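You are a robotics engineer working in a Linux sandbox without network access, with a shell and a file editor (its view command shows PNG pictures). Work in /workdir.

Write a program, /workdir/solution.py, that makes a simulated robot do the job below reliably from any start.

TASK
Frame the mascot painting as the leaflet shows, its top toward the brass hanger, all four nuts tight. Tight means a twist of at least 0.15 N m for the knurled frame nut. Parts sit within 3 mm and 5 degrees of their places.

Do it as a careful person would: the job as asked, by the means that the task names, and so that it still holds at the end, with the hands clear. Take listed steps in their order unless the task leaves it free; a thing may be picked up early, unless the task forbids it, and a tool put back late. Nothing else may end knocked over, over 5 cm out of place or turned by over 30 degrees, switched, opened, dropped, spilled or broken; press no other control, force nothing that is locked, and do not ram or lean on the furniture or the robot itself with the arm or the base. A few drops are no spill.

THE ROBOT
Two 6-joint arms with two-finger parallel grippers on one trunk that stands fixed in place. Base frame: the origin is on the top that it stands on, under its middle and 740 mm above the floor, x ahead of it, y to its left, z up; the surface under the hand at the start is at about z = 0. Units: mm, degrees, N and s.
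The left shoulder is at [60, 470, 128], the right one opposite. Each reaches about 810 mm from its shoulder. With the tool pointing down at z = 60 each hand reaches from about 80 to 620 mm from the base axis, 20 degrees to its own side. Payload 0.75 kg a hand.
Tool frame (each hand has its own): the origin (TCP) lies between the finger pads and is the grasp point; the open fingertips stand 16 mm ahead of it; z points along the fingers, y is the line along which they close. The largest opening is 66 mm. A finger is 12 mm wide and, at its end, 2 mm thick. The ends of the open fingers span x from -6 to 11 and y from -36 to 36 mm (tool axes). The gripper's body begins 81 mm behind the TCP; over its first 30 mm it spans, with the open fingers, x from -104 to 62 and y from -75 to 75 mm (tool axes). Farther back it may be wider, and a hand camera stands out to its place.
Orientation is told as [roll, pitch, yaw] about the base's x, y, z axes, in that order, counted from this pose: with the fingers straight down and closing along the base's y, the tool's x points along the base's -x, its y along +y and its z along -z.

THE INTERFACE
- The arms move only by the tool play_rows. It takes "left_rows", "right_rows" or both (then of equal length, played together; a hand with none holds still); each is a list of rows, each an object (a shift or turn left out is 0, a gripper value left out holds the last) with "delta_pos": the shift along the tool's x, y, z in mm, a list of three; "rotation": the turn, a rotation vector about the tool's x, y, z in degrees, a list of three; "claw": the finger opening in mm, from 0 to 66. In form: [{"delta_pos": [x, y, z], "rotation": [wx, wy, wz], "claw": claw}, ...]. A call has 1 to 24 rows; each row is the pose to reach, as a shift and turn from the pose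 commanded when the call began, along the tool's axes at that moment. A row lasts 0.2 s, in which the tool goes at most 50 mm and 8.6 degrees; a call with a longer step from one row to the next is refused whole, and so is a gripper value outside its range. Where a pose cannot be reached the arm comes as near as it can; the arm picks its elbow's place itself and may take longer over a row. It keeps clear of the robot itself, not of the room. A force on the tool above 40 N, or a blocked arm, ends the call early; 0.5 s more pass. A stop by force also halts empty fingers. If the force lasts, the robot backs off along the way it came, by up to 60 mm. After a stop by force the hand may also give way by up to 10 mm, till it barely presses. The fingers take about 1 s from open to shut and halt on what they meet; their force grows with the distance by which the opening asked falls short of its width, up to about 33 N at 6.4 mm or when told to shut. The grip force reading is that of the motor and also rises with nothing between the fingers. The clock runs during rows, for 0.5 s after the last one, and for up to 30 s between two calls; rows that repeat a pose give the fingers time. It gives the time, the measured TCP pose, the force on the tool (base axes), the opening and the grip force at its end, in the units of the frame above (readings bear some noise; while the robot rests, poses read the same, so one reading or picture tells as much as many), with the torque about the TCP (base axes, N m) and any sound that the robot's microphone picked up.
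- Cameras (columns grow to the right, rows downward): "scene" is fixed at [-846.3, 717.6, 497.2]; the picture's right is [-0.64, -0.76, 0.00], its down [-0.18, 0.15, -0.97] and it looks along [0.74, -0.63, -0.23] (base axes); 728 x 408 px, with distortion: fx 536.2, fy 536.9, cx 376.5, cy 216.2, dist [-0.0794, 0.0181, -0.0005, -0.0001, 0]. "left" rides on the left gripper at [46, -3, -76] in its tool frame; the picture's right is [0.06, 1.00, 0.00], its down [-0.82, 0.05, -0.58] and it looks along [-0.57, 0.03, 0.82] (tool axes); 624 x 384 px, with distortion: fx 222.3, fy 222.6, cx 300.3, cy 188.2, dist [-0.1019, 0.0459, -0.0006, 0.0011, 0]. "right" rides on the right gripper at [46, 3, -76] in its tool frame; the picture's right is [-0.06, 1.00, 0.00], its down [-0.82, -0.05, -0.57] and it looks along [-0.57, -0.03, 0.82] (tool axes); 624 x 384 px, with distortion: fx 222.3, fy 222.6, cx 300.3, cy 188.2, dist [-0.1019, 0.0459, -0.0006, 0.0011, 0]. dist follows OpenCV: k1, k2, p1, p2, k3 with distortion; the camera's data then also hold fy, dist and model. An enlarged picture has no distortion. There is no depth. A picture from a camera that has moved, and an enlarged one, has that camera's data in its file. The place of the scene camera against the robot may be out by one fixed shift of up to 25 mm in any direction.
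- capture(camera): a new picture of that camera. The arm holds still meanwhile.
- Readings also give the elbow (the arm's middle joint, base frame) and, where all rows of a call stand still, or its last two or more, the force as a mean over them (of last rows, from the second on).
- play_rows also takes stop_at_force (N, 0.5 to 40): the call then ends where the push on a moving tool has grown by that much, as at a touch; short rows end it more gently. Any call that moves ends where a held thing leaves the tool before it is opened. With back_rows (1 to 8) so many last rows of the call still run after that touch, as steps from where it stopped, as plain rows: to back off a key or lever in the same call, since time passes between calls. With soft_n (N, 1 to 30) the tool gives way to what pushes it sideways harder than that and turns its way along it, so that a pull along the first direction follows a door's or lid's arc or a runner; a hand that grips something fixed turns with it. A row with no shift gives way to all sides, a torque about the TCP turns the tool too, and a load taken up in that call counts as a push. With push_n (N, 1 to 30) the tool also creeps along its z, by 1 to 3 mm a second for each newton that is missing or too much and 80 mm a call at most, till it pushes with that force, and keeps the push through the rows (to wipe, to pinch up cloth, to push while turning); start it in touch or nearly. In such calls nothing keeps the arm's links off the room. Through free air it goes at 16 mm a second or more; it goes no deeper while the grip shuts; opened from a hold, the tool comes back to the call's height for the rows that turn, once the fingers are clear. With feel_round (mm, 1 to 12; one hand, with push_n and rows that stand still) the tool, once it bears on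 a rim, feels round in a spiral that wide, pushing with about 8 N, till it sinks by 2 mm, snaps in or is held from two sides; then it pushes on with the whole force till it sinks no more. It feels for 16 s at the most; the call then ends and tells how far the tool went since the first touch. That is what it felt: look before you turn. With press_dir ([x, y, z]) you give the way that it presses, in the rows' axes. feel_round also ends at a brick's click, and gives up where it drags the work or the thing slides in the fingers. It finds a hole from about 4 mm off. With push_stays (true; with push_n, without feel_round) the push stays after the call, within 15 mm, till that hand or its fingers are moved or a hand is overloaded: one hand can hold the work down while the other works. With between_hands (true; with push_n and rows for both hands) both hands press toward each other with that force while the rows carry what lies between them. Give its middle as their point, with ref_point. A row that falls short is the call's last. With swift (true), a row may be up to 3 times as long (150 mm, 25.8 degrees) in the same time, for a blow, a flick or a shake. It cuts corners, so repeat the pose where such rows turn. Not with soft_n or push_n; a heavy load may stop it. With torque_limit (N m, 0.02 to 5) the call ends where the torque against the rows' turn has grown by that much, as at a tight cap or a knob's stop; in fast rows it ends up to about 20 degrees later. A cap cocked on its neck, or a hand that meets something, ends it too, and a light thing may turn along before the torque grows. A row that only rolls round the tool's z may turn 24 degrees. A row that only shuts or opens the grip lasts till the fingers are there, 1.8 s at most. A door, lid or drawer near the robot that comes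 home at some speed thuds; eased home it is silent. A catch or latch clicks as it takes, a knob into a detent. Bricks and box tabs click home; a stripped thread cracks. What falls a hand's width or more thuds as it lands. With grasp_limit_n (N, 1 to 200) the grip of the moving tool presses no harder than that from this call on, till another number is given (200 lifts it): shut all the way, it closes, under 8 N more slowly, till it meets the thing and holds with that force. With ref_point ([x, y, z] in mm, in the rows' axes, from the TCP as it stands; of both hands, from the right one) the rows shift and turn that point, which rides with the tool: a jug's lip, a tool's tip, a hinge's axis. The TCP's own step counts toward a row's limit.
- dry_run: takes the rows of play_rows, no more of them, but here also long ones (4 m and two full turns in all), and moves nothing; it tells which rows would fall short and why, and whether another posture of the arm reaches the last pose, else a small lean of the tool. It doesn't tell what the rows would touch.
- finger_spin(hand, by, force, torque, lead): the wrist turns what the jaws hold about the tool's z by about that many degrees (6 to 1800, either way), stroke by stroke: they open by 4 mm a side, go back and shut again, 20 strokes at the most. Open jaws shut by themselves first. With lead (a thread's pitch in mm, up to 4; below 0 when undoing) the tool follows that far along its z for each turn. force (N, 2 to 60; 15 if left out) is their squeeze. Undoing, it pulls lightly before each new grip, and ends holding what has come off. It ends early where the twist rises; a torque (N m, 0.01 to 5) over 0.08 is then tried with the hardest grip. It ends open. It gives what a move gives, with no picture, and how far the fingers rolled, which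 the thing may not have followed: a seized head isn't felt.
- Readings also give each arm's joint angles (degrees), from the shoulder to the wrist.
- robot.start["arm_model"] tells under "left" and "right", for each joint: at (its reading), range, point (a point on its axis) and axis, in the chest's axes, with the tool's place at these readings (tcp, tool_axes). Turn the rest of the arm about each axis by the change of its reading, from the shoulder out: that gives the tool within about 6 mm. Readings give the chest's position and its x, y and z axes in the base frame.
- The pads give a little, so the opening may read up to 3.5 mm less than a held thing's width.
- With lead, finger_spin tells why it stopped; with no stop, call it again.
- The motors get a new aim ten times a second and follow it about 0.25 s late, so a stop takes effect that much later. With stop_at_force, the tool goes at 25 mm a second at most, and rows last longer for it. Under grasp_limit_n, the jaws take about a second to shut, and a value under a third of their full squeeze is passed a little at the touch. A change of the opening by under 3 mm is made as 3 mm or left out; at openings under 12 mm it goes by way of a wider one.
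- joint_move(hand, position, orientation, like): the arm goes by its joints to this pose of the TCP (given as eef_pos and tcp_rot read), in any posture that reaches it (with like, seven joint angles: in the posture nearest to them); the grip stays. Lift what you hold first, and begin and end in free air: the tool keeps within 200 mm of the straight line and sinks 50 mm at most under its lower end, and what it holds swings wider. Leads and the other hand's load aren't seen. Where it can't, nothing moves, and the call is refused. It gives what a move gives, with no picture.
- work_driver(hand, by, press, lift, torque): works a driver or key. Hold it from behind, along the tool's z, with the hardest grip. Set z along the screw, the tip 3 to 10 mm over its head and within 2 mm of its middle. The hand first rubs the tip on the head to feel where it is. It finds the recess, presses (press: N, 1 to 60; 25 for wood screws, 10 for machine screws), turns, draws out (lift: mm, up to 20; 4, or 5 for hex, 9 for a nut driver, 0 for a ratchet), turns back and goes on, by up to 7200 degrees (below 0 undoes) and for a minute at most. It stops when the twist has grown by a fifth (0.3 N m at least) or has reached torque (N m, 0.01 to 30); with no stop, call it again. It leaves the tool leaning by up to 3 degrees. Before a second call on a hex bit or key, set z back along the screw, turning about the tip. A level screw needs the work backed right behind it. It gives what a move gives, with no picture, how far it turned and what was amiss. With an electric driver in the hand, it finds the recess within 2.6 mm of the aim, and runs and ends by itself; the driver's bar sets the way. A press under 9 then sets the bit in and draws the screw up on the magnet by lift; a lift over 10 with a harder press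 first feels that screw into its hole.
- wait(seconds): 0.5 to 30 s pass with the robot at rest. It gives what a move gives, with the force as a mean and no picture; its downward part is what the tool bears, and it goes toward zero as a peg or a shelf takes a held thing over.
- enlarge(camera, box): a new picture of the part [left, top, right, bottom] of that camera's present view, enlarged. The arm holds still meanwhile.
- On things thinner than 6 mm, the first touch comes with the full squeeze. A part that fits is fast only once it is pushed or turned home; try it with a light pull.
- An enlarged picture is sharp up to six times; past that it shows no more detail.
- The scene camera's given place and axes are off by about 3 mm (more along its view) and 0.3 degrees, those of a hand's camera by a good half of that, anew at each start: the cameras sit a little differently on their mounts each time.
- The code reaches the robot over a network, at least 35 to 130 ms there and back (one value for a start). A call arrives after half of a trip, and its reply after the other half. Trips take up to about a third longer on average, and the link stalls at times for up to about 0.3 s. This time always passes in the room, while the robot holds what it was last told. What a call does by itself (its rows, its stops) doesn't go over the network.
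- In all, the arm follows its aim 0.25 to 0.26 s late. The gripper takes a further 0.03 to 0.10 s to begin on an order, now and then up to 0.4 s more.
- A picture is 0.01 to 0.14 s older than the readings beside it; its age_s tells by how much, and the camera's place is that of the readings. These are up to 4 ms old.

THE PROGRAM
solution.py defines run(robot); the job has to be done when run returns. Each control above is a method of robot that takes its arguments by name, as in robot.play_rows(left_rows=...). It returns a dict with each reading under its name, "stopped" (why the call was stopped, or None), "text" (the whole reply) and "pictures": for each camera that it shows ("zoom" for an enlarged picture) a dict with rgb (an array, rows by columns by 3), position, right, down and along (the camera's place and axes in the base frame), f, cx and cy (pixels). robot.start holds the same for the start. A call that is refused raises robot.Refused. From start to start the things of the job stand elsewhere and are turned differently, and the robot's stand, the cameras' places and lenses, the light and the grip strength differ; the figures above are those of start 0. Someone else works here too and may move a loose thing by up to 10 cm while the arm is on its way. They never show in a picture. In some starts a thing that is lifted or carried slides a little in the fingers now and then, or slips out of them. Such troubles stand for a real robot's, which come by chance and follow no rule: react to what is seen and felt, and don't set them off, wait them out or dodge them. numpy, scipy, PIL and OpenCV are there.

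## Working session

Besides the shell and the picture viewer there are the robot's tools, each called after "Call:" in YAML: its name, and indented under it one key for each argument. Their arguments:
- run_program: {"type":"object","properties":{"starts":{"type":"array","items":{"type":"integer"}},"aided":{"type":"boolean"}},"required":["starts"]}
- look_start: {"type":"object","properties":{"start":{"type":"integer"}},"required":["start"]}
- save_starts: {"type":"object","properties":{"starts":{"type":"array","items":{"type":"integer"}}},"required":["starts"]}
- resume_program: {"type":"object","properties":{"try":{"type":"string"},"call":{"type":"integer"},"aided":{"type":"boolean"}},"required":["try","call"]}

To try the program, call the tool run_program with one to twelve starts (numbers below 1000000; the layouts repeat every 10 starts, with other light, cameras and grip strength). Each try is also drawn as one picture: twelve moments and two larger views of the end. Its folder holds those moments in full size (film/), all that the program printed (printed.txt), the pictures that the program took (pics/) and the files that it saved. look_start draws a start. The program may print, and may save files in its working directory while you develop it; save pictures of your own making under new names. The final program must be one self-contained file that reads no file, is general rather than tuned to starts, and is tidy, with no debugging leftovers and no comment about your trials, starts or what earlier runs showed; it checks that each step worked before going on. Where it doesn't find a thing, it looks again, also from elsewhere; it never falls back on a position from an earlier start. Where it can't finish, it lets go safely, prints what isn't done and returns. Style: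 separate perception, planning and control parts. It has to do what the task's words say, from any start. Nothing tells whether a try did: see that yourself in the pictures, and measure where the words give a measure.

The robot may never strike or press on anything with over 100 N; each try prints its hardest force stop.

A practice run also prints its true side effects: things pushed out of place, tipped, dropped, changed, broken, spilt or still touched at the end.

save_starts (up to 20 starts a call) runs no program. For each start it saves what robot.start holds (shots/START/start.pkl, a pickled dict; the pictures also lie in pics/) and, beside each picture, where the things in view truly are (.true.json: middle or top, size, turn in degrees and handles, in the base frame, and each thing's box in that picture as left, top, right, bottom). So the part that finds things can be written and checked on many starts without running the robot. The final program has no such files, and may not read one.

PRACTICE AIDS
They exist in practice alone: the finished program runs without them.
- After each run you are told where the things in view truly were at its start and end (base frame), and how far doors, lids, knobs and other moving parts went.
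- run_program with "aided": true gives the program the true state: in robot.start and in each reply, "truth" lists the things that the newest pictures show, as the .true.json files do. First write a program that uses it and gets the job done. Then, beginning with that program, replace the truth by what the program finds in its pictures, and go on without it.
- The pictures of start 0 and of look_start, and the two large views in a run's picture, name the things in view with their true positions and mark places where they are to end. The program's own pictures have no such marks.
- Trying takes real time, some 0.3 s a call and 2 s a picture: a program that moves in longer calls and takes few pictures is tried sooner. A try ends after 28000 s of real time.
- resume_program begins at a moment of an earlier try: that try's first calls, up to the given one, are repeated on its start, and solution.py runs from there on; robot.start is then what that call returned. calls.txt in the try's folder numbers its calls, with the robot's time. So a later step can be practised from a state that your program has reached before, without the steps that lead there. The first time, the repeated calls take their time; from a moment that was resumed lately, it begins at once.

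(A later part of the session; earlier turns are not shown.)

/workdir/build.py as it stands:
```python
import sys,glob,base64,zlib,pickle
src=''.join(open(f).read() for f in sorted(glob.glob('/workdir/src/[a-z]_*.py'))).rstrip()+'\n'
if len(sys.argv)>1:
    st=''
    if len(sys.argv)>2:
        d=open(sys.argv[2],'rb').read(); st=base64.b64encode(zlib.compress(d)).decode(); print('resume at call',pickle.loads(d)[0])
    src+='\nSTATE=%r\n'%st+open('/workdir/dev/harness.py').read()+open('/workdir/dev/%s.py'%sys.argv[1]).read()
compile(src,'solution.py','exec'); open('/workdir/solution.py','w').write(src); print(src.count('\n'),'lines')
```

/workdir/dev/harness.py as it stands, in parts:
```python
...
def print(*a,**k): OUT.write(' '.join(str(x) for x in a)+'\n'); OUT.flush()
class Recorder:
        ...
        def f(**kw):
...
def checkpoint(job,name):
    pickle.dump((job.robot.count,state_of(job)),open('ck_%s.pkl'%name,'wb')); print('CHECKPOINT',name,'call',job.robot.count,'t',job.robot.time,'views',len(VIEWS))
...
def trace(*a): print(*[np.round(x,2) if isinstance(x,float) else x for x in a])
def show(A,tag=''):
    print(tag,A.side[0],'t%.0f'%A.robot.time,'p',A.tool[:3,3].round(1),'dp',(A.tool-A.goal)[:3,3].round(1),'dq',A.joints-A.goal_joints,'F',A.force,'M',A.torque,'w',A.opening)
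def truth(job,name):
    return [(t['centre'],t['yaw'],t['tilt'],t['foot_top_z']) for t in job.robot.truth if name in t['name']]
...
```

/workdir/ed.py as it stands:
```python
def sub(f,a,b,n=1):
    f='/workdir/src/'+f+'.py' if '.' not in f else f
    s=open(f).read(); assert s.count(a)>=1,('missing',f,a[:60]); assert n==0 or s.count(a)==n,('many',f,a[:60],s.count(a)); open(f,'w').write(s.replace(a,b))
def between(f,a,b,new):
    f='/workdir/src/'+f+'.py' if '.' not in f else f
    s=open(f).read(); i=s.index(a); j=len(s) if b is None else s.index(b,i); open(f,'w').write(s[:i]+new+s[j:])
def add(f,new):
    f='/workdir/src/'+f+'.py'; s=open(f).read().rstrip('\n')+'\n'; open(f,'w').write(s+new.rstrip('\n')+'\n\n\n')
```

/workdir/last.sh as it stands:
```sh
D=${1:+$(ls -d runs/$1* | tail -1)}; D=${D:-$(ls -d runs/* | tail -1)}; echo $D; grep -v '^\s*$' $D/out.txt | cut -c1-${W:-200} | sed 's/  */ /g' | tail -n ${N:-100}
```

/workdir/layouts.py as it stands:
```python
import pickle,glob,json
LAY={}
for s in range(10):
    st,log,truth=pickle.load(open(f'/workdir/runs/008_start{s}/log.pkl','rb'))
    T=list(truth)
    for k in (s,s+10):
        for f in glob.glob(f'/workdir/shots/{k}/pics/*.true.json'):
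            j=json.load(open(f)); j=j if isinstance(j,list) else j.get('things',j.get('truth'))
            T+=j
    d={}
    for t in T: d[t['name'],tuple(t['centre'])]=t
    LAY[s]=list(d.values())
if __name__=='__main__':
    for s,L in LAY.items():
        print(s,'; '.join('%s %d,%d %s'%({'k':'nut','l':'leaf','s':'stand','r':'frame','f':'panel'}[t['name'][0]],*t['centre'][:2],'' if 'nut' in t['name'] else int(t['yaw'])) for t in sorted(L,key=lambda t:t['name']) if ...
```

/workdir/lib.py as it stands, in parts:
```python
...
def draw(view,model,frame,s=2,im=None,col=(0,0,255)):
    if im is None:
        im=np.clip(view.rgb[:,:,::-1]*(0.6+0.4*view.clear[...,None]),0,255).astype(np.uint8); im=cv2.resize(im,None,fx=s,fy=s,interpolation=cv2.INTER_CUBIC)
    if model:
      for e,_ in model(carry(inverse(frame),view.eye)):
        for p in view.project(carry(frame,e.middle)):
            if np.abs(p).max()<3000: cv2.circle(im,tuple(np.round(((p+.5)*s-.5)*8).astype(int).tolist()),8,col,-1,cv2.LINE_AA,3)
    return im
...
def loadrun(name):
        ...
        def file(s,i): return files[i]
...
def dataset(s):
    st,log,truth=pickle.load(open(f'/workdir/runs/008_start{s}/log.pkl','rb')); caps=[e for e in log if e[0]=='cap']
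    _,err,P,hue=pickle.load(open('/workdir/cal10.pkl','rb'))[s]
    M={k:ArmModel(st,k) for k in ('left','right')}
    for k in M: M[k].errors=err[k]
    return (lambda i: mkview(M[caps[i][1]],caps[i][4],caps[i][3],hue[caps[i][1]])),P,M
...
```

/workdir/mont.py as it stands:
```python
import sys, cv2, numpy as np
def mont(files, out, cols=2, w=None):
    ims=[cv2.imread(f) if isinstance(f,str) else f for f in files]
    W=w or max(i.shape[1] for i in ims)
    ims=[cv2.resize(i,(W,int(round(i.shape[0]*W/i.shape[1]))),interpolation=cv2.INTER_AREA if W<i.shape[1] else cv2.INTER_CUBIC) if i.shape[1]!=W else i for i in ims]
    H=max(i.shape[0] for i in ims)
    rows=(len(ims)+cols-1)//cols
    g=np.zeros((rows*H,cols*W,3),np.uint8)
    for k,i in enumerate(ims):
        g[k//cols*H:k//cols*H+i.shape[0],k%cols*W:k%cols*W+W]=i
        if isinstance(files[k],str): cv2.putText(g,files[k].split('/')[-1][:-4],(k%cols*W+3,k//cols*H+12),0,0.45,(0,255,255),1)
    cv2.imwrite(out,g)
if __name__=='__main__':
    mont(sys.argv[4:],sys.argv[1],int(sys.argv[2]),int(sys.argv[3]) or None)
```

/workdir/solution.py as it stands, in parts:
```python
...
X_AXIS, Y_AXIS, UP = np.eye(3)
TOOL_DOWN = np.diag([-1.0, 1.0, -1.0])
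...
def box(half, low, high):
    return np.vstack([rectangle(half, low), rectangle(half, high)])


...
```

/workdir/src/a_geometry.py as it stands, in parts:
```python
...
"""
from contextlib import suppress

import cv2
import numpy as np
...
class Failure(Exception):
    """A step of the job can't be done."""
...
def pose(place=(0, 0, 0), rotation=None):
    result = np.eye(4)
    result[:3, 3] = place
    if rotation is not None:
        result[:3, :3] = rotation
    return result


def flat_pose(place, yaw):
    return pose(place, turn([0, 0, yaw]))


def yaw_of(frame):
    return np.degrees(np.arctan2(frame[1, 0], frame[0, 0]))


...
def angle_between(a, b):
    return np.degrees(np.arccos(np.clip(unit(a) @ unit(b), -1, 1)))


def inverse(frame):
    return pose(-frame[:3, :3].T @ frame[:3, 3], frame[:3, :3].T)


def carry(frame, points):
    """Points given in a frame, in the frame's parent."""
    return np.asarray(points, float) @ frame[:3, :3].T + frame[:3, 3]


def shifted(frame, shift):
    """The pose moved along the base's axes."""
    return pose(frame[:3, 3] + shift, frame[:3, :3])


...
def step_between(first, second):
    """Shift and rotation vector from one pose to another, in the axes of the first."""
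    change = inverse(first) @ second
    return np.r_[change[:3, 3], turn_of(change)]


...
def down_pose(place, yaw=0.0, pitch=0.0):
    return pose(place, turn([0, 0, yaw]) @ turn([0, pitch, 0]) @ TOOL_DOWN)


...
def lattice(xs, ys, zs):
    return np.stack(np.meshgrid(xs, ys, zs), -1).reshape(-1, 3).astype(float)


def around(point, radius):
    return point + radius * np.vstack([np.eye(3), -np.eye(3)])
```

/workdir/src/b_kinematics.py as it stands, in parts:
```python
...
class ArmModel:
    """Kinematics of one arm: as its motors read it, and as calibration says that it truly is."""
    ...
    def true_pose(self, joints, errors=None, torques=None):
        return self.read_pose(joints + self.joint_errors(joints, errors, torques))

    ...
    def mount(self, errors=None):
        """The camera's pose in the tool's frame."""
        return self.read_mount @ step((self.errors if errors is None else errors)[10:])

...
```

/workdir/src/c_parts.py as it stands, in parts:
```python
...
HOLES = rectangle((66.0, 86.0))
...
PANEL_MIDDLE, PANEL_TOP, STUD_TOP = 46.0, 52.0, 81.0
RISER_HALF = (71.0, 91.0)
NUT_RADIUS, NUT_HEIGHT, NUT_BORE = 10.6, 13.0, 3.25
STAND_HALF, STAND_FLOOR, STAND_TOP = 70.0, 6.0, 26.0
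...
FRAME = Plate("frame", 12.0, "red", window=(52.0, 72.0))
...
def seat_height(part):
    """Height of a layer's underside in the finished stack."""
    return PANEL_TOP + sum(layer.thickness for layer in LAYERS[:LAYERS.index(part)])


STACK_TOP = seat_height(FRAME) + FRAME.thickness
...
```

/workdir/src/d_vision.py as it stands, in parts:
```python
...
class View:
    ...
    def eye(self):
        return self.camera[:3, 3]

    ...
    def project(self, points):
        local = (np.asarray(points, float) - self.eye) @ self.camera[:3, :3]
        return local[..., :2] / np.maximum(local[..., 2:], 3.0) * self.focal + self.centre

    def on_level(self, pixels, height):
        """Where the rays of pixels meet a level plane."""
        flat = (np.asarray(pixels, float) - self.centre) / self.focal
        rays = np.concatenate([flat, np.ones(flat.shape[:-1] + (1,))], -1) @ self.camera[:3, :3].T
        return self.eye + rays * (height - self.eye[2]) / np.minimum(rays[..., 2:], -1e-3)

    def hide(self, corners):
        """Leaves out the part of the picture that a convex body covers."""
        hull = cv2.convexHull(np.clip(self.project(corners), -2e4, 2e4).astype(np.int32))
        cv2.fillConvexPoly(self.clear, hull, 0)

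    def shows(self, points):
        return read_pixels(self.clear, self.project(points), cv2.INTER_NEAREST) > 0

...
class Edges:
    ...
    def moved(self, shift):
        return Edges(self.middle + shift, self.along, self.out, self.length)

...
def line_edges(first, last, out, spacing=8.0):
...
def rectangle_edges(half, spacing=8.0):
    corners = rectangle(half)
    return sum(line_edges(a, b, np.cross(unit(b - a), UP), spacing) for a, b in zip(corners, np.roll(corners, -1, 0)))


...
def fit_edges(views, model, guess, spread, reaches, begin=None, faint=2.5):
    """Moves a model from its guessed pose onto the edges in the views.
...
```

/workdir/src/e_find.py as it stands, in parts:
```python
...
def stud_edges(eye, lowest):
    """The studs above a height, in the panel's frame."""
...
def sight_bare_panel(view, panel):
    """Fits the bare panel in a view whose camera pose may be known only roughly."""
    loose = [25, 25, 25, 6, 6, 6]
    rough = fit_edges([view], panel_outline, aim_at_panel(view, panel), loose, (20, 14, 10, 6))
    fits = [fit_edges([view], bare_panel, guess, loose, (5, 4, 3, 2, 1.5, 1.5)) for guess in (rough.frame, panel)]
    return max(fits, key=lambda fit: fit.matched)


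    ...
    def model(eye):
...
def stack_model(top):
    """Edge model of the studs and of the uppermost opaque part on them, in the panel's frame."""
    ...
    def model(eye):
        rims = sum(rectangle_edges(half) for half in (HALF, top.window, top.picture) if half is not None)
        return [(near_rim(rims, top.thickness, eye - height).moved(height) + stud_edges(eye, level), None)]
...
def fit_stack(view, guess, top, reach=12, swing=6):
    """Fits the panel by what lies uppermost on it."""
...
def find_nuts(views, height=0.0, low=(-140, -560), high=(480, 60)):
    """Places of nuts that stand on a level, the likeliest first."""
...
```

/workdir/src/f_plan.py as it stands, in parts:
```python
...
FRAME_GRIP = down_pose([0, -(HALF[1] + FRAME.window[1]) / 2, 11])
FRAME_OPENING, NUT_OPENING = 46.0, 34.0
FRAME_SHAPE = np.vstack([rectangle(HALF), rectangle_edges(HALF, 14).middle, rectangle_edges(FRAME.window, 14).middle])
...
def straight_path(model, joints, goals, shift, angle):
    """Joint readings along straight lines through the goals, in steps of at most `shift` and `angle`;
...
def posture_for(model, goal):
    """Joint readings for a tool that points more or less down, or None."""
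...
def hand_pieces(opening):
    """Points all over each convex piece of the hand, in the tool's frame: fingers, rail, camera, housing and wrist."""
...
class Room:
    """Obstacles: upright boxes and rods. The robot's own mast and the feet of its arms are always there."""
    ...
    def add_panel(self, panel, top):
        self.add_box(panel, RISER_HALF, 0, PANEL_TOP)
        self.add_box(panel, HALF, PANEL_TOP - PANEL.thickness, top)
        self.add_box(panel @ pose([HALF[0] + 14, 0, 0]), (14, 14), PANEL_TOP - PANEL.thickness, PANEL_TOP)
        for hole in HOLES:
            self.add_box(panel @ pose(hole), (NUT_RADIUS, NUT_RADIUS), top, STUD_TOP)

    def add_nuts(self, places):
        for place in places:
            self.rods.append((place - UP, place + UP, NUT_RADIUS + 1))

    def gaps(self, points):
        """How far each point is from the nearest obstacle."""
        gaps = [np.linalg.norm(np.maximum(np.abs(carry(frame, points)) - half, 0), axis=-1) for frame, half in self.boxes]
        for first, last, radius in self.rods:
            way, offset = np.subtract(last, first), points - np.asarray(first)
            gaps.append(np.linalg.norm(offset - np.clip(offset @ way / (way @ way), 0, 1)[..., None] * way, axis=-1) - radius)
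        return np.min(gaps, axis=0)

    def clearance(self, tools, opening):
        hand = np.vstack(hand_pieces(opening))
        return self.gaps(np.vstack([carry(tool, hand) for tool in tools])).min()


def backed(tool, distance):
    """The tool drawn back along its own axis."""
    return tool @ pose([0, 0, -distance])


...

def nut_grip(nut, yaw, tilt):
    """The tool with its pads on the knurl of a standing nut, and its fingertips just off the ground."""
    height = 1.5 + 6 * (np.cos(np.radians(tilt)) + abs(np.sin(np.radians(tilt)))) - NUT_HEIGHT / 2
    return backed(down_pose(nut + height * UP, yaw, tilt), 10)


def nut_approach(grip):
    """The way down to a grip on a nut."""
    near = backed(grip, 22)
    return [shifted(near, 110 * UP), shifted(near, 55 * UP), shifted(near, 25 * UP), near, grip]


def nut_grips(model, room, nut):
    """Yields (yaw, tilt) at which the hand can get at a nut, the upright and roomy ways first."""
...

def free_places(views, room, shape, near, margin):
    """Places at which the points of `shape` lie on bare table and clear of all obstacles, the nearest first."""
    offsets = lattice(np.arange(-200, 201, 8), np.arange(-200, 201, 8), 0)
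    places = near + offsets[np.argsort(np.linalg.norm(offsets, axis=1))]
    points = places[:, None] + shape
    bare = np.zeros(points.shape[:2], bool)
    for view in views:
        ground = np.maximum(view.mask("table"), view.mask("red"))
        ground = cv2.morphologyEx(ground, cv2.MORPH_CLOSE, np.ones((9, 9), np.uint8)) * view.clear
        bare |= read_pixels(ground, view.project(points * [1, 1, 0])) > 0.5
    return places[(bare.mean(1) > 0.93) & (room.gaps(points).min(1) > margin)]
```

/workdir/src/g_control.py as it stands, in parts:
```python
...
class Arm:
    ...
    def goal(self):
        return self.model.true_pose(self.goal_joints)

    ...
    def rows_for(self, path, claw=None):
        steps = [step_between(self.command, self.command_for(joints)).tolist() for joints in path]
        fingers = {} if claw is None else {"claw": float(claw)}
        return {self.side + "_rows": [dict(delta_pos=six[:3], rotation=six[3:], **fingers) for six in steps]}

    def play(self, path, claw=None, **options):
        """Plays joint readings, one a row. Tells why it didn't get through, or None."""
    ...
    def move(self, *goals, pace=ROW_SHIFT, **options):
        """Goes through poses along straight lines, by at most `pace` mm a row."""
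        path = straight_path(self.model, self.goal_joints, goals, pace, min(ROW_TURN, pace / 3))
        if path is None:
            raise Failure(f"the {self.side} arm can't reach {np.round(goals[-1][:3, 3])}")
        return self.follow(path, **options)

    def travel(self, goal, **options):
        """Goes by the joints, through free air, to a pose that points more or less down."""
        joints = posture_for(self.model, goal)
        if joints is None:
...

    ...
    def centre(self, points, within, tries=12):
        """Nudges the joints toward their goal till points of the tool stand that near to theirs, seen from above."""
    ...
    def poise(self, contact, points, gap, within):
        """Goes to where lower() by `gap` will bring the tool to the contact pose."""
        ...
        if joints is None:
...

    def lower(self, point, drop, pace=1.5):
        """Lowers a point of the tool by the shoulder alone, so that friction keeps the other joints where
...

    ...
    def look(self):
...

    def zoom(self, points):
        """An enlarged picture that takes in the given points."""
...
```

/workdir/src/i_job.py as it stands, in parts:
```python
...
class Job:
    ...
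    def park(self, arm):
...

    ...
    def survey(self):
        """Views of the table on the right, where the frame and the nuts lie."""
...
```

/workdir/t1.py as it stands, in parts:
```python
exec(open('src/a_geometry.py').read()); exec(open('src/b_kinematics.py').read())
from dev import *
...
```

```bash
cd /workdir && cat > t8.py <<'E'
from lib import *
from layouts import LAY
st,log,V=loadrun('016_start9'); M=ArmModel(st,'right')
for s in range(10):
    L=LAY[s]; nuts=[np.array(c+(6.5,)) for c in dict.fromkeys(tuple(t['centre'][:2]) for t in L if 'nut' in t['name'])]
    y0=[t['centre'][1] for t in L if 'back' in t['name']][0]; out=[]; t0=time.time()
    for n in nuts:
        room=Room(); room.add_panel(pose([160,y0,46]),STACK_TOP); room.add_nuts([m for m in nuts if m is not n])
        g=next(nut_grips(M,room,n),None)
        out.append((n[:2].astype(int).tolist(),g,g and round(room.clearance(nut_approach(nut_grip(n,*g)),34))))
    print(s,out,round(time.time()-t0,1))
E
python3 t8.py
```

```text
0 [([46, -143], (0, 0), 6), ([39, -243], (0, 0), 33), ([43, -319], (0, 0), 14), ([-24, -274], (0, 0), 40)] 1.3
1 [([82, -130], (0, 0), 15), ([-6, -217], (0, 0), 66), ([17, -325], (0, 0), 11), ([50, -55], (90, -56), 9)] 1.2
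2 [([-4, -157], (0, 0), 24), ([62, -271], (0, 0), 41), ([-3, -218], (0, 0), 24), ([74, -351], (90, 20), 9)] 1.3
3 [([71, -100], (45, 0), 11), ([40, -156], (0, 0), 24), ([7, -242], (0, 0), 34), ([63, -269], (0, 0), 34)] 1.3
4 [([56, -112], (0, 0), 14), ([76, -179], (0, 0), 30), ([-2, -222], (0, 0), 55), ([133, -340], (0, 0), 13)] 1.3
5 [([74, -52], (60, -50), 11), ([-31, -121], (0, 0), 12), ([19, -174], (0, 0), 34), ([45, -287], (0, 0), 46)] 1.3
6 [([169, -161], (-90, 35), 11), ([67, -172], (60, 0), 6), ([130, -314], (0, 0), 24), ([137, -374], (45, 20), 13)] 1.3
7 [([34, -114], (-15, 0), 8), ([80, -226], (0, 0), 13), ([87, -295], (0, 0), 32), ([-8, -341], (-15, 0), 14)] 1.4
8 [([76, -33], None, None), ([28, -83], (-45, 20), 10), ([13, -257], (0, 0), 15), ([-7, -307], (0, 0), 15)] 1.4
9 [([21, -136], (0, 0), 26), ([-20, -219], (0, 0), 48), ([-6, -345], (-15, 0), 10), ([45, -305], (0, 0), 28)] 1.4
```

```bash
cd /workdir && cat > t7.py <<'E'
from lib import *
ims=[]
for run in ('021_start4','021_start9'):
  st,log,V=loadrun(run)
  for i in (9,):
    v=V[i]; P=sight_bare_panel(v,flat_pose([160,50 if run[-1]=='4' else -50,46],0)).frame
    def m(eye):
        e=rectangle_edges(RISER_HALF,4).moved(-46*UP)+line_edges([-71,-91,-46],[-71,-91,-6],X_AXIS,3)
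        return [(e,None)]
    im=draw(v,m,P,s=5); p=(v.project(carry(P,[-71,-91,-30]))*5).astype(int); ims.append(cv2.getRectSubPix(im,(500,500),(int(p[0]),int(p[1])+100)))
view,P,M=dataset(8)
best=[]
for i in range(30):
    try: v=view(i)
    except IndexError: break
    n=np.array([[76,-33,7.]])
    if v.shows(n)[0] and v.eye[1]<-100: best.append((np.linalg.norm(v.eye-n),i))
v=view(sorted(best)[0][1]); im=draw(v,None,P,s=5); p=v.project(n[0])*5; ims.append(cv2.getRectSubPix(im,(600,500),(int(p[0]),int(p[1]))))
cv2.imwrite('m.png',np.hstack(ims))
E
python3 t7.py
```

```text
(no output)
```

View /workdir/m.png

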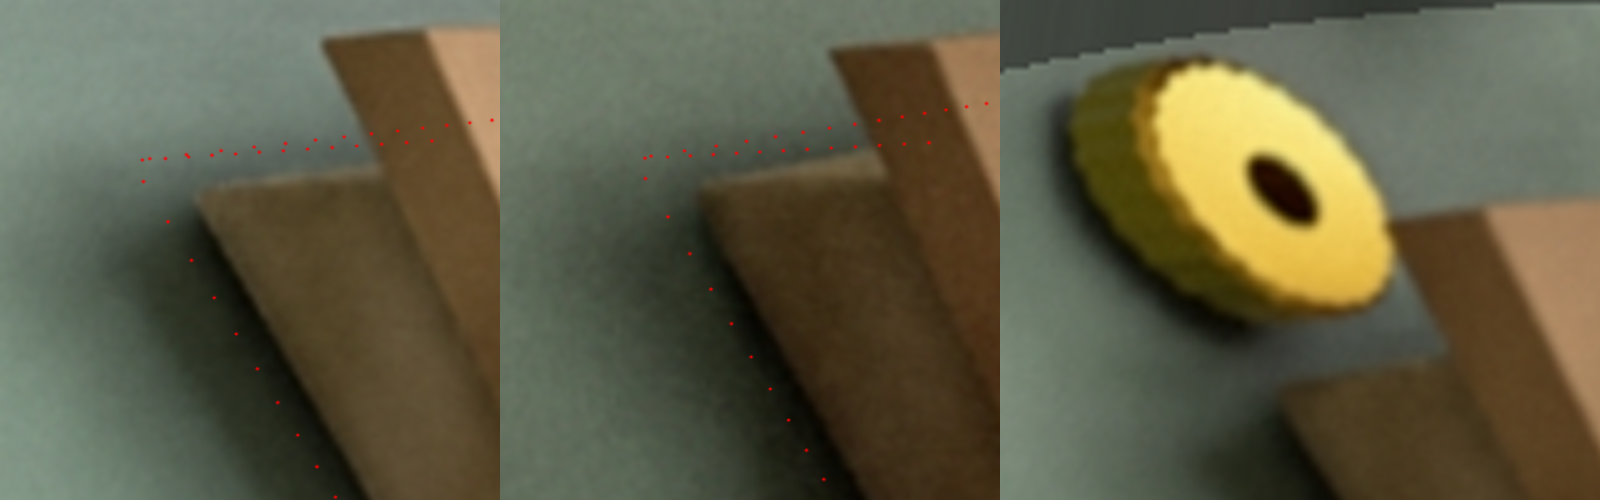

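```bash
cd /workdir && cat > t7.py <<'E'
from lib import *
for run,px in (('021_start4',[(197,195),(365,499),(385,170)]),('021_start9',[(198,187),(366,499),(378,150)])):
    st,log,V=loadrun(run)
    v=V[9]; P=sight_bare_panel(v,flat_pose([160,50 if run[-1]=='4' else -50,46],0)).frame
    p=(v.project(carry(P,[-71,-91,-30]))*5).astype(int)
    q=(np.array(px)-249.5+p+[0,100]+.5)/5-.5
    v.camera=pose([0,0,46])@inverse(P)@v.camera
    print(v.eye,v.on_level(q,0))
E
python3 t7.py
```

```text
[ -75.66 -205.42  154.01] [[-67.08 -86.41   0.  ]
 [-31.98 -87.68   0.  ]
 [-66.89 -61.92   0.  ]]
[ -81.21 -208.23  151.03] [[-67.29 -85.82   0.  ]
 [-29.09 -87.13   0.  ]
 [-67.68 -59.66   0.  ]]
```

```bash
cd /workdir && python3 - <<'E'
from ed import *
sub('c_parts',"RISER_HALF = (71.0, 91.0)","RISER_HALF = (68.0, 88.0)")
sub('f_plan',"46.0, 34.0","46.0, 30.0")
between('f_plan',"def nut_grip(","def free_places",'''def nut_grip(yaw, tilt, depth=6.0):
    """The tool, counted from the middle of a standing nut, with its pads on the knurl and its
    fingertips just off the ground, `depth` beyond the nut's axis."""
    height = 1.5 + 6 * (np.cos(np.radians(tilt)) + abs(np.sin(np.radians(tilt)))) - NUT_HEIGHT / 2
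    return backed(down_pose(height * UP, yaw, tilt), FINGERTIPS[2] - depth)


def nut_approach(grip):
    """The way down to a grip on a nut."""
    back = backed(grip, 70)
    return [shifted(back, (150 - back[2, 3]) * UP), shifted(back, 30 * UP), back, backed(grip, 30), backed(grip, 12), grip]


def nut_grips(model, room, nut):
    """Yields grips with which the hand can get at a nut, the upright and roomy ones first."""
    body = np.vstack(hand_pieces(NUT_OPENING)[2:])
    for depth, yaw_step, least in ((6, 15, 4), (3.5, 5, 0.5)):
        options = []
        for tilt in (0, 20, -20, 35, -35, -46, -56):
            for yaw in range(-180, 180, yaw_step):
                way = nut_approach(shifted(nut_grip(yaw, tilt, depth), nut))
                gap = room.clearance(way, NUT_OPENING)
                if gap > least and carry(way[-1], body)[:, 2].min() > 5:
                    options.append((min(gap, 10) - (4 + abs(tilt) / 25 if tilt else 0) - abs(yaw) / 180, way))
        for _, way in sorted(options, key=lambda option: -option[0]):
            joints = posture_for(model, way[0])
            if joints is not None and abs(joints[5]) < 165 and straight_path(model, joints, way[2:], 40, 10):
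                yield shifted(way[-1], -nut)


''')
sub('/workdir/t8.py',"g,g and round(room.clearance(nut_approach(nut_grip(n,*g)),34))","None if g is None else (round(yaw_of(g@pose(rotation=TOOL_DOWN))),round(angle_between(g[:3,2],-UP)),round(room.clearance(nut_approach(shifted(g,n)),30),1))")
sub('/workdir/t8.py',"range(10)","(1,5,6,8)")
E
python3 t8.py
```

```text
1 [([82, -130], (0, 0, np.float64(15.1))), ([-6, -217], (0, 0, np.float64(68.3))), ([17, -325], (0, 0, np.float64(11.1))), ([50, -55], (75, 46, np.float64(7.5)))] 1.2
5 [([74, -52], (60, 46, np.float64(12.1))), ([-31, -121], (0, 0, np.float64(12.0))), ([19, -174], (0, 0, np.float64(34.9))), ([45, -287], (0, 0, np.float64(46.2)))] 1.1
6 [([169, -161], (-90, 35, np.float64(11.0))), ([67, -172], (15, 20, np.float64(11.1))), ([130, -314], (0, 0, np.float64(25.5))), ([137, -374], (45, 20, np.float64(12.6)))] 1.1
8 [([76, -33], None), ([28, -83], (-45, 20, np.float64(9.9))), ([13, -257], (0, 0, np.float64(16.9))), ([-7, -307], (0, 0, np.float64(16.9)))] 1.9
```

```bash
cd /workdir && cat > t7.py <<'E'
from lib import *
st,log,V=loadrun('016_start9'); M=ArmModel(st,'right')
room=Room(); room.add_panel(pose([160,50,46]),STACK_TOP); n=np.array([76,-33,6.5]); H=np.vstack(hand_pieces(30)); res=[]
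for tilt in (-46,-56,-60,-65):
  for yaw in range(40,100,5):
    way=nut_approach(shifted(nut_grip(yaw,tilt,3.5),n)); g=np.array([room.gaps(carry(w,H)) for w in way]); i,j=np.unravel_index(g.argmin(),g.shape)
    res.append((round(g.min(),1),tilt,yaw,i,H[j],carry(way[i],H[j]),round(carry(way[-1],np.vstack(hand_pieces(30)[2:]))[:,2].min())))
for r in sorted(res,key=lambda r:-r[0])[:8]: print(*r)
E
python3 t7.py
```

```text
0.1 -65 55 5 [ -6. -17.  16.] [ 93.2  -38.08  13.43] -10
0.0 -46 60 5 [ -6. -15.  16.] [ 92.33 -34.71  11.87] 25
0.0 -46 65 5 [ -6. -15.  16.] [ 92.42 -33.28  11.87] 25
0.0 -46 70 5 [ -6. -15.  16.] [ 92.38 -31.85  11.87] 25
0.0 -46 75 5 [ -6. -15.  16.] [ 92.22 -30.42  11.87] 25
0.0 -46 80 4 [ -6. -17.  16.] [ 92.4  -37.87  20.2 ] 25
0.0 -46 85 4 [ -6. -17.  16.] [ 92.77 -36.42  20.2 ] 25
0.0 -46 90 4 [ -6. -17.  16.] [ 93.   -34.95  20.2 ] 25
```

```bash
cd /workdir && python3 - <<'E'
from ed import *
sub('f_plan','''        gaps = [np.linalg.norm(np.maximum(np.abs(carry(frame, points)) - half, 0), axis=-1) for frame, half in self.boxes]
''','''        gaps = []
        for frame, half in self.boxes:
            beyond = np.abs(carry(frame, points)) - half
            gaps.append(np.linalg.norm(np.maximum(beyond, 0), axis=-1) + np.minimum(beyond.max(-1), 0))
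''')
sub('f_plan',"How far each point is from the nearest obstacle.","How far each point is from the nearest obstacle; below 0 inside one.")
between('f_plan',"    for depth, yaw_step, least in","        for _, way in sorted",'''    for depth, asides, least in ((6, [0], 4), (4, [-2.5, 2.5], -2)):
        options = []
        for tilt, yaw, aside in product((0, 20, -20, 35, -35, -46, -56), range(-180, 180, 10), asides):
            way = nut_approach(shifted(nut_grip(yaw, tilt, depth), nut) @ pose(aside * Y_AXIS))
            gap = room.clearance(way, NUT_OPENING)
            if gap > least and carry(way[-1], body)[:, 2].min() > 5:
                options.append((min(gap, 9) - (4 + abs(tilt) / 25 if tilt else 0) - abs(yaw) / 180, way))
''')
sub('a_geometry',"import suppress\n","import suppress\nfrom itertools import product\n")
E
python3 t8.py | sed 's/np.float64//g'
```

```text
1 [([82, -130], (0, 0, (15.1))), ([-6, -217], (0, 0, (68.3))), ([17, -325], (0, 0, (11.1))), ([50, -55], (80, 46, (8.7)))] 2.7
5 [([74, -52], (60, 46, (12.1))), ([-31, -121], (0, 0, (12.0))), ([19, -174], (0, 0, (34.9))), ([45, -287], (0, 0, (46.2)))] 2.7
6 [([169, -161], (-90, 35, (11.0))), ([67, -172], (50, 0, (6.5))), ([130, -314], (0, 0, (25.5))), ([137, -374], (40, 20, (10.9)))] 2.8
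8 [([76, -33], (60, 56, (-0.1))), ([28, -83], (-40, 20, (9.0))), ([13, -257], (0, 0, (16.9))), ([-7, -307], (0, 0, (16.9)))] 3.9
```

```bash
cd /workdir && python3 - <<'E'
from ed import *
add('e_find','''

def fit_nut(view, guess, reach, spread):
    """The best fit of a nut from beginnings all round the guessed pose."""
    offsets = np.arange(-reach, reach + 1, 5)
    fits = [fit_edges([view], nut_model, guess @ pose(offset), spread, (4, 3, 2, 1)) for offset in lattice(offsets, offsets, 0)]
    return fit_edges([view], nut_model, max(fits, key=lambda fit: fit.matched).frame, spread, (1, 0.6, 0.5))
''')
add('f_plan','''

def roll_range(model, joints):
    """The widest stretch over which the last joint can turn with the hand clear of the robot's mast."""
    room, runs = Room(), [[]]
    for roll in range(-160, 161, 10):
        if room.clearance([model.true_pose(np.r_[joints[:5], roll])], NUT_OPENING) > 12:
            runs[-1].append(roll)
        else:
            runs.append([])
    run = max(runs, key=len)[:28]
    if len(run) < 7:
        raise Failure("there is no room to turn a nut")
    return run[0], run[-1]
''')
add('i_job','''
    # ---- the nuts ---------------------------------------------------------------------

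    def sight_nut(self, arm, guess, reach):
        """The middle of an upright nut as this arm's camera sees it, or None."""
        view = arm.zoom(around(guess, reach + 20))
        fit = fit_nut(view, pose(guess), reach, [4, 4, 1.5, 0.3, 0.3, 0.01])
        trace("nut", view.number, round(fit.quality, 2), fit.in_sight, fit.frame[:3, 3] - guess)
        return fit.frame[:3, 3] if fit.quality > 0.6 and fit.in_sight > 18 else None

    def nut_in_hand(self, arm):
        """The pose in the tool's frame of a nut that sits squarely between the pads, or None."""
        guess = arm.tool @ inverse(nut_grip(0, 0))
        view = arm.zoom(around(guess[:3, 3], 25))
        fit = fit_nut(view, guess, 0, [3, 3, 3, 1, 1, 0.01])
        held = arm.model.mount() @ inverse(view.camera) @ fit.frame
        trace("in hand", view.number, round(fit.quality, 2), held[:3, 3], held[:3, 2])
        return held if fit.quality > 0.7 else None

    def pick_nut(self, arm, nut, grip):
        """Takes a standing nut and lifts it. False if it isn't there or wasn't caught."""
        way = nut_approach(shifted(grip, nut))
        arm.travel(way[0], claw=NUT_OPENING)
        for stop, reach in ((2, 15), (3, 5)):
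            arm.move(way[stop], pace=20)
            arm.centre(FINGERTIPS, reach / 4)
            nut = self.sight_nut(arm, nut, reach)
            if nut is None:
                break
            way = nut_approach(shifted(grip, nut))
        else:
            arm.move(way[-1], pace=6)
            show(arm, "at nut")
            if abs(arm.grip(0, grasp_limit_n=200) - 2 * NUT_RADIUS) > 2.5:
                arm.grip(NUT_OPENING)
        arm.move(way[2], way[0], pace=20)
        return abs(arm.opening - 2 * NUT_RADIUS) < 2.5

    def rest_nut(self, grip):
        """The right hand sets its nut down on the pane. Gives its place."""
        arm = self.right
        place = carry(self.panel, [-15, -10, seat_height(FRAME) + NUT_HEIGHT / 2 - PANEL_MIDDLE])
        lean = grip[:3, 2] if grip[2, 2] > -0.99 else -grip[:3, 0]
        tool = shifted(flat_pose([0, 0, 0], 90 - np.degrees(np.arctan2(lean[1], lean[0]))) @ grip, place)
        arm.travel(shifted(tool, 90 * UP))
        arm.move(shifted(tool, 15 * UP), pace=20)
        arm.move(shifted(tool, -1.0 * UP), pace=3)
        arm.grip(NUT_OPENING + 4)
        arm.move(shifted(tool, 110 * UP), pace=20)
        return place

    def seat_nut(self, arm, hole):
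        """Sets the nut that an arm holds on a stud."""
        top = hole + (STUD_TOP - PANEL_MIDDLE) * UP
        joints = posture_for(arm.model, down_pose(carry(self.panel, top) + 17 * UP))
        rolls = roll_range(arm.model, joints)
        above = shifted(arm.model.true_pose(np.r_[joints[:5], rolls[0]]), 70 * UP)
        arm.travel(above)
        held = self.nut_in_hand(arm)
        view = arm.look()
        view.hide(carry(arm.tool @ held, box((12, 12), -7, 7)))
        stack = fit_stack(view, self.panel, FRAME)
        trace("stack", view.number, rolls, round(stack.quality, 2), stack.in_sight, step_between(self.panel, stack.frame))
        stud = carry(stack.frame, top)
        mouth = carry(held, -NUT_HEIGHT / 2 * UP)
        contact = pose(stud, above[:3, :3]) @ pose(-mouth)
        arm.move(contact @ pose([-15, 0, -22]), pace=15)
        view = arm.zoom(around(stud, 28))
        view.hide(carry(arm.tool @ held, box((12, 12), -7, 7)))
        corner = fit_edges([view], lambda eye: [(edges.moved(-top), colour) for edges, colour in stack_model(FRAME)(eye + top)], pose(stud, stack.frame[:3, :3]), [2, 2, 1, 0.2, 0.2, 0.5], (4, 3, 2, 1.2))
        fine = fit_edges([view], lambda eye: [(stud_edges(eye + top, STACK_TOP).moved(-top), None)], corner.frame, [0.7, 0.7, 0.1, 0.02, 0.02, 0.02], (1.5, 1, 0.5))
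        trace("stud", view.number, round(corner.quality, 2), corner.frame[:3, 3] - stud, round(fine.quality, 2), fine.in_sight, (fine.frame - corner.frame)[:3, 3])
        self.stud = fine.frame[:3, 3]
        arm.poise(pose(self.stud, above[:3, :3]) @ pose(-mouth), mouth[None], 4, 0.6)
        show(arm, "poised")
        arm.lower(mouth, 8)
        show(arm, "lowered")
        self.nut_in_hand(arm)
        return rolls
''')
E
cat > dev/x9.py <<'E'
def roll(A,to,pace=23,**o):
    g=A.goal_joints; n=int(abs(to-g[5])/pace)+2
    return A.play([np.r_[g[:5],r] for r in np.linspace(g[5],to,n)[1:]],**o)
def experiment(job):
    L,R=job.left,job.right
    job.park(L)
    nuts=find_nuts(job.survey()); print(np.round(nuts).tolist())
    grip=next(nut_grips(R.model,job.room(nuts[1:4]),nuts[0]))
    print(R.robot.dry_run(**R.rows_for([posture_for(R.model,w) for w in nut_approach(shifted(grip,nuts[0]))])))
    print(R.robot.dry_run(**R.rows_for([posture_for(R.model,down_pose([0,y,100])) for y in (-200,-60)])))
    print(job.pick_nut(R,nuts[0],grip))
    lo,hi=job.rolls=job.seat_nut(R,HOLES[1])
    checkpoint(job,'seated')
    R.grip(0,grasp_limit_n=8)
    for k in range(11):
        roll(R,hi); print(k,'z',(R.tool[:3,3]-job.stud).round(1),'dq6',(R.joints-R.goal_joints)[5].round(2),R.force,R.torque,R.opening,[l for l in job.robot.last['text'].split('\n') if 'ound' in l])
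        R.grip(28); roll(R,lo); R.grip(0); job.nut_in_hand(R); print([t for t in truth(job,'nut') if t[0][2]>50])
        checkpoint(job,'s%d'%k)
E
python3 build.py x9 runs/021_start4/ck_framed.pkl
```

```text
resume at call 241
1675 lines
```

Call:
resume_program:
  try: "021_start4"
  call: 241
  aided: true

```text
start 4: the program ran to its end; ended at 524 s after 87 calls; force stops 0; side effects: none; picture: runs/022_start4/film.png
truly, at the start (base frame, mm): mascot painting middle [177.0, 211.0, 86.0], turned -9.0 degrees; cream window mount middle [193.0, 306.0, 86.0], turned -9.0 degrees; clear acrylic pane middle [185.0, 258.0, 86.0], turned -9.0 degrees; red picture frame middle [215.0, -186.0, 6.0], turned -70.0 degrees; knurled frame nut middle [56.0, -112.0, 7.0], turned -102.0 degrees; knurled frame nut middle [76.0, -179.0, 7.0], turned -96.0 degrees; knurled frame nut middle [-2.0, -222.0, 7.0], turned -123.0 degrees; knurled frame nut middle [133.0, -340.0, 7.0], turned -87.0 degrees; leaflet middle [452.0, 186.0, 133.0], turned -76.0 degrees; frame back panel middle [174.0, 50.0, 61.0], turned -90.0 degrees; slotted sheet stand middle [185.0, 257.0, 13.0], turned -99.0 degrees
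truly, at the end (base frame, mm): mascot painting middle [153.0, 42.0, 54.0], turned -98.0 degrees; cream window mount middle [153.0, 42.0, 56.0], turned -98.0 degrees; clear acrylic pane middle [154.0, 42.0, 59.0], turned -98.0 degrees; red picture frame middle [154.0, 42.0, 67.0], turned -98.0 degrees; knurled frame nut middle [56.0, -112.0, 7.0], turned -102.0 degrees; knurled frame nut middle [76.0, -179.0, 7.0], turned -96.0 degrees; knurled frame nut middle [207.0, -52.0, 79.0], turned 112.0 degrees; knurled frame nut middle [133.0, -340.0, 7.0], turned -87.0 degrees; frame back panel middle [168.0, 41.0, 61.0], turned -98.0 degrees; leaflet middle [452.0, 186.0, 133.0], turned -76.0 degrees; slotted sheet stand middle [185.0, 262.0, 13.0], turned -99.0 degrees
```

```bash
cd /workdir && W=500 sh last.sh | grep -v CHECK; D=$(ls -d runs/* | tail -1); python3 - <<'E'
from lib import *
st,log,V=loadrun('022')
mont('m.png',3,420,[V.file(i) for i in (3,4,5,6,7,len(V)-1) if i<len(V)])
E
```

```text
runs/022_start4
[[-6.0, -220.0, 6.0], [52.0, -110.0, 6.0], [128.0, -340.0, 6.0], [74.0, -178.0, 6.0], [400.0, 24.0, 6.0], [404.0, 4.0, 6.0], [394.0, 54.0, 6.0]]
{'stopped': None, 'text': 'every row is in reach', 'every row is in reach': '', 'truth': [{'name': 'mascot painting', 'centre': [159.0, 49.0, 54.0], 'size': [200.0, 160.0, 3.0], 'yaw': -90.0, 'tilt': 0, 'foot_top_z': [52.0, 55.0]}, {'name': 'cream window mount', 'centre': [159.0, 48.0, 56.0], 'size': [200.0, 160.0, 2.0], 'yaw': -90.0, 'tilt': 0, 'foot_top_z': [55.0, 58.0]}, {'name': 'clear acrylic pane', 'centre': [160.0, 48.0, 59.0], 'size': [200.0, 160.0, 3.0], 'yaw': -90.0, 'tilt': 0, 'foot_t
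{'stopped': None, 'text': "right hand would fall short: row 2 (row 2: the arm would meet the robot's body; short by 38.0 mm and 0.0 degrees; no clear posture reaches the last pose from here)", 'right hand would fall short': "row 2 (row 2: the arm would meet the robot's body; short by 38.0 mm and 0.0 degrees; no clear posture reaches the last pose from here)", 'truth': [{'name': 'mascot painting', 'centre': [159.0, 49.0, 54.0], 'size': [200.0, 160.0, 3.0], 'yaw': -90.0, 'tilt': 0, 'foot_top_z': [
nut 3 0.97 36 [-2.51 1.83 5.75]
nut 4 0.97 36 [-0.42 0.41 -0.56]
at nut r t400 p [ -8.9 -219.2 21.1] dp [-0. -1.4 -1.6] dq [ 0. 0.24 0.13 0.15 -0. -0.07] F [ 0.2 0. -1.5] M [ 0.04 0. -0.05] w 30.0
True
in hand 5 1.0 [-1.48 0.75 12.11] [-0.01 0. -1. ]
stack 6 (-160, 110) 0.89 76 [-0.89 0.84 -0.23 -0.46 -0.06 0.43]
stud 7 0.9 [ 0.25 -0.65 0.02] 0.82 11 [ 0.17 0.25 -0. ]
poised r t422 p [224.3 -35.5 102.3] dp [ 0.2 0.7 -0.3] dq [ 0. -0.05 0.14 -0.01 -0.39 -0.04] F [ 0.9 1.8 -0.3] M [ 0.02 -0.07 0.06] w 19.2
lowered r t424 p [224.1 -36.7 98.7] dp [ 0.2 -0.1 4.1] dq [-0. -0.58 0.1 -0.05 -0.06 -0.03] F [-2.1 -3. 0.8] M [0.13 0.06 0.01] w 19.2
in hand 8 0.96 [-1.11 0.73 11.92] [ 0.01 0.01 -1. ]
0 z [ 0.5 2.3 18. ] dq6 -1.01 [0.7 1.3 0. ] [-0.11 0.04 0.08] 20.0 []
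in hand 9 1.0 [ 0.87 0.84 11.53] [ 0.01 0. -1. ]
[([228.0, -36.0, 84.0], -153.0, 0, [78.0, 91.0])]
1 z [ 1.1 0.9 17.8] dq6 -1.11 [-0.6 -2.3 -0.6] [ 0.05 -0.08 0.11] 20.0 []
in hand 10 0.96 [ 1.17 0.9 12.24] [ 0. -0. -1.]
[([227.0, -37.0, 83.0], -62.0, 0, [77.0, 90.0])]
2 z [ 1.1 0.5 17.4] dq6 -0.77 [-0.5 -2.9 0.2] [-0.07 0.11 0.08] 20.0 []
in hand 11 1.0 [ 0.83 0.88 11.95] [ 0. -0. -1.]
[([227.0, -37.0, 83.0], 28.0, 0, [76.0, 89.0])]
3 z [ 0.7 0.5 16.4] dq6 -0.82 [-1.3 -4.1 -0.6] [0.01 0.06 0.09] 20.0 []
in hand 12 0.96 [ 0.45 0.89 12.25] [ 0. 0. -1.]
[([227.0, -37.0, 82.0], 119.0, 0, [75.0, 88.0])]
4 z [ 0.4 0.8 15.9] dq6 -0.76 [ 0.5 -0.3 -0.1] [ 0.07 -0.05 0.1 ] 20.0 []
in hand 13 0.92 [ 0.42 0.88 13.48] [ 0.01 -0. -1. ]
[([227.0, -37.0, 81.0], -151.0, 0, [75.0, 88.0])]
5 z [ 1. 0.8 15.8] dq6 -0.23 [-0.2 0.4 -1.2] [-0.02 0.1 0.07] 20.0 []
in hand 14 0.96 [ 1.02 0.83 14.07] [ 0. 0. -1.]
[([227.0, -37.0, 80.0], -62.0, 0, [74.0, 87.0])]
6 z [ 1.4 0.5 15.8] dq6 -0.94 [-0.1 -1. 0.6] [ 0.05 -0.01 0.11] 20.0 []
in hand 15 0.96 [ 0.21 0.88 13.94] [ 0. -0. -1.]
[([227.0, -37.0, 80.0], 28.0, 0, [73.0, 86.0])]
7 z [ 0.4 0.9 15.4] dq6 -0.9 [0.4 0.3 0.6] [0.07 0.05 0.16] 20.7 []
in hand 16 0.96 [ 0.02 0.89 15.06] [ 0. 0. -1.]
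[([227.0, -37.0, 79.0], 124.0, 0, [72.0, 85.0])]
STOP stopped in row 5 (right hand): the held thing left the tool; the commanded pose is now the measured one []
8 z [ 8.2 -2.9 16.3] dq6 -0.01 [ 0.4 3. -0.1] [-0.08 -0.02 -0.01] 0.0 []
in hand 17 0.0 [ 0.15 -0.09 10.95] [ 0. 0. -1.]
[([216.0, -40.0, 79.0], 118.0, 0, [72.0, 85.0])]
9 z [ 9.2 -3.7 17.3] dq6 -0.64 [-0.4 -2. -1. ] [ 0.03 -0.03 0.1 ] 0.0 []
in hand 18 0.0 [ 0.28 0.07 10.89] [ 0. 0. -1.]
[([207.0, -52.0, 79.0], 112.0, 0, [72.0, 85.0])]
10 z [ 9.9 -4.2 17.2] dq6 -0.65 [-0.5 -2. -1.7] [0.07 0.01 0.08] 0.0 []
in hand 19 0.0 [-0.07 0.1 10.84] [ 0. 0. -1.]
[([207.0, -52.0, 79.0], 112.0, 0, [72.0, 85.0])]
END t 523.7 calls 328 views 20 cpu 3[ WARN:0@0.309] global loadsave.cpp:275 findDecoder imread_('m'): can't open/read file: check file path/integrity
[ WARN:0@0.309] global loadsave.cpp:275 findDecoder imread_('p'): can't open/read file: check file path/integrity
[ WARN:0@0.309] global loadsave.cpp:275 findDecoder imread_('n'): can't open/read file: check file path/integrity
[ WARN:0@0.309] global loadsave.cpp:275 findDecoder imread_('g'): can't open/read file: check file path/integrity
Traceback (most recent call last):
  File "<stdin>", line 3, in <module>
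  File "/workdir/mont.py", line 5, in mont
    ims=[cv2.resize(i,(W,int(round(i.shape[0]*W/i.shape[1]))),interpolation=cv2.INTER_AREA if W<i.shape[1] else cv2.INTER_CUBIC) if i.shape[1]!=W else i for i in ims]
                                                                                                                                    ^^^^^^^
AttributeError: 'NoneType' object has no attribute 'shape'
```

```bash
cd /workdir && head -4 mont.py; python3 - <<'E'
from ed import *
sub('c_parts',"10.6, 13.0, 3.25","11.0, 13.0, 3.35")
from lib import *
st,log,V=loadrun('022'); ims=[]
for i,g in ((4,[-8,-218,9]),(12,None)):
    v=V[i]; f=fit_nut(v,pose(g) if g else v.tool@inverse(nut_grip(0,0)),5,[4,4,4,1,1,.01]); print(f.quality,f.frame[:3,3],(inverse(v.tool)@f.frame)[:3,3]); ims.append(draw(v,nut_model,f.frame,1))
for i in (6,7): ims.append(cv2.resize(draw(V[i],None,None,1),ims[0].shape[1::-1]))
ims=[cv2.resize(i,(624,384)) for i in ims]
cv2.imwrite('m.png',np.vstack([np.hstack(ims[:2]),np.hstack(ims[2:])]))
E
```

```text
import sys, cv2, numpy as np
def mont(files, out, cols=2, w=None):
    ims=[cv2.imread(f) if isinstance(f,str) else f for f in files]
    W=w or max(i.shape[1] for i in ims)
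1.0 [  -7.33 -217.93    7.78] [-0.74  0.02 43.71]
1.0 [223.92 -38.74  80.77] [-1.3   0.69 15.35]
```

View /workdir/m.png

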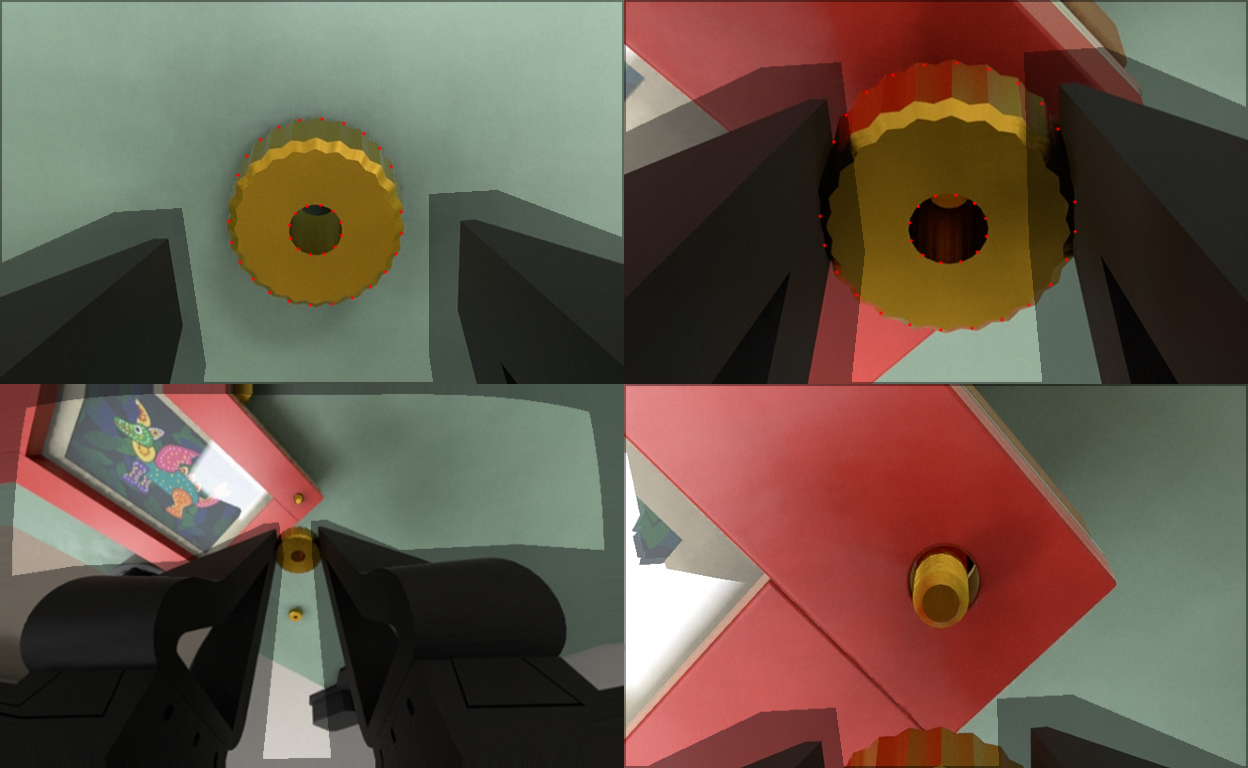

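```bash
cd /workdir && python3 - <<'E'
from ed import *
sub('c_parts',"11.0, 13.0, 3.35","10.9, 13.0, 3.3")
E
cat > dev/x9.py <<'E'
def roll(A,to,pace=23,**o):
    g=A.goal_joints; n=int(abs(to-g[5])/pace)+2
    return A.play([np.r_[g[:5],r] for r in np.linspace(g[5],to,n)[1:]],**o)
def experiment(job):
    L,R=job.left,job.right
    def rep(t): print(t,(R.tool[:3,3]-job.stud).round(1),'q6',R.joints[5].round(1),(R.joints-R.goal_joints)[5].round(2),R.force,R.torque[2],R.opening,[l for l in job.robot.last['text'].split('\n') if not l.startswith(('time','left','right','chest'))])
    R.grip(28); R.move(pose(job.stud+[1,1,10.5],R.goal[:3,:3]),pace=4); R.grip(0,grasp_limit_n=200); job.nut_in_hand(R); rep('gripped')
    roll(R,40,torque_limit=.15); rep('fast')
    roll(R,150,pace=6,torque_limit=.15); rep('slow')
    R.grip(28); roll(R,0); R.grip(0); rep('again')
    for k in range(16):
        roll(R,R.goal_joints[5]+3); rep(k)
        if k%4==3: R.look(); print([t for t in truth(job,'nut') if t[0][2]>50],truth(job,'back'))
E
python3 build.py x9 runs/022_start4/ck_s6.pkl
```

```text
resume at call 307
1670 lines
```

Call:
resume_program:
  try: "022_start4"
  call: 307
  aided: true

```text
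start 4: the program ran to its end; ended at 518 s after 30 calls; force stops 0; side effects: pf nut2 is still touched; picture: runs/023_start4/film.png
truly, at the start (base frame, mm): mascot painting middle [177.0, 211.0, 86.0], turned -9.0 degrees; cream window mount middle [193.0, 306.0, 86.0], turned -9.0 degrees; clear acrylic pane middle [185.0, 258.0, 86.0], turned -9.0 degrees; red picture frame middle [215.0, -186.0, 6.0], turned -70.0 degrees; knurled frame nut middle [56.0, -112.0, 7.0], turned -102.0 degrees; knurled frame nut middle [76.0, -179.0, 7.0], turned -96.0 degrees; knurled frame nut middle [-2.0, -222.0, 7.0], turned -123.0 degrees; knurled frame nut middle [133.0, -340.0, 7.0], turned -87.0 degrees; leaflet middle [452.0, 186.0, 133.0], turned -76.0 degrees; frame back panel middle [174.0, 50.0, 61.0], turned -90.0 degrees; slotted sheet stand middle [185.0, 257.0, 13.0], turned -99.0 degrees
truly, at the end (base frame, mm): mascot painting middle [160.0, 48.0, 54.0], turned -91.0 degrees; cream window mount middle [160.0, 48.0, 56.0], turned -91.0 degrees; clear acrylic pane middle [161.0, 48.0, 59.0], turned -91.0 degrees; red picture frame middle [161.0, 48.0, 66.0], turned -91.0 degrees; knurled frame nut middle [56.0, -112.0, 7.0], turned -102.0 degrees; knurled frame nut middle [76.0, -179.0, 7.0], turned -96.0 degrees; knurled frame nut middle [225.0, -39.0, 79.0], turned 98.0 degrees; knurled frame nut middle [133.0, -340.0, 7.0], turned -87.0 degrees; frame back panel middle [175.0, 48.0, 61.0], turned -91.0 degrees; leaflet middle [452.0, 186.0, 133.0], turned -76.0 degrees; slotted sheet stand middle [185.0, 262.0, 13.0], turned -99.0 degrees
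```

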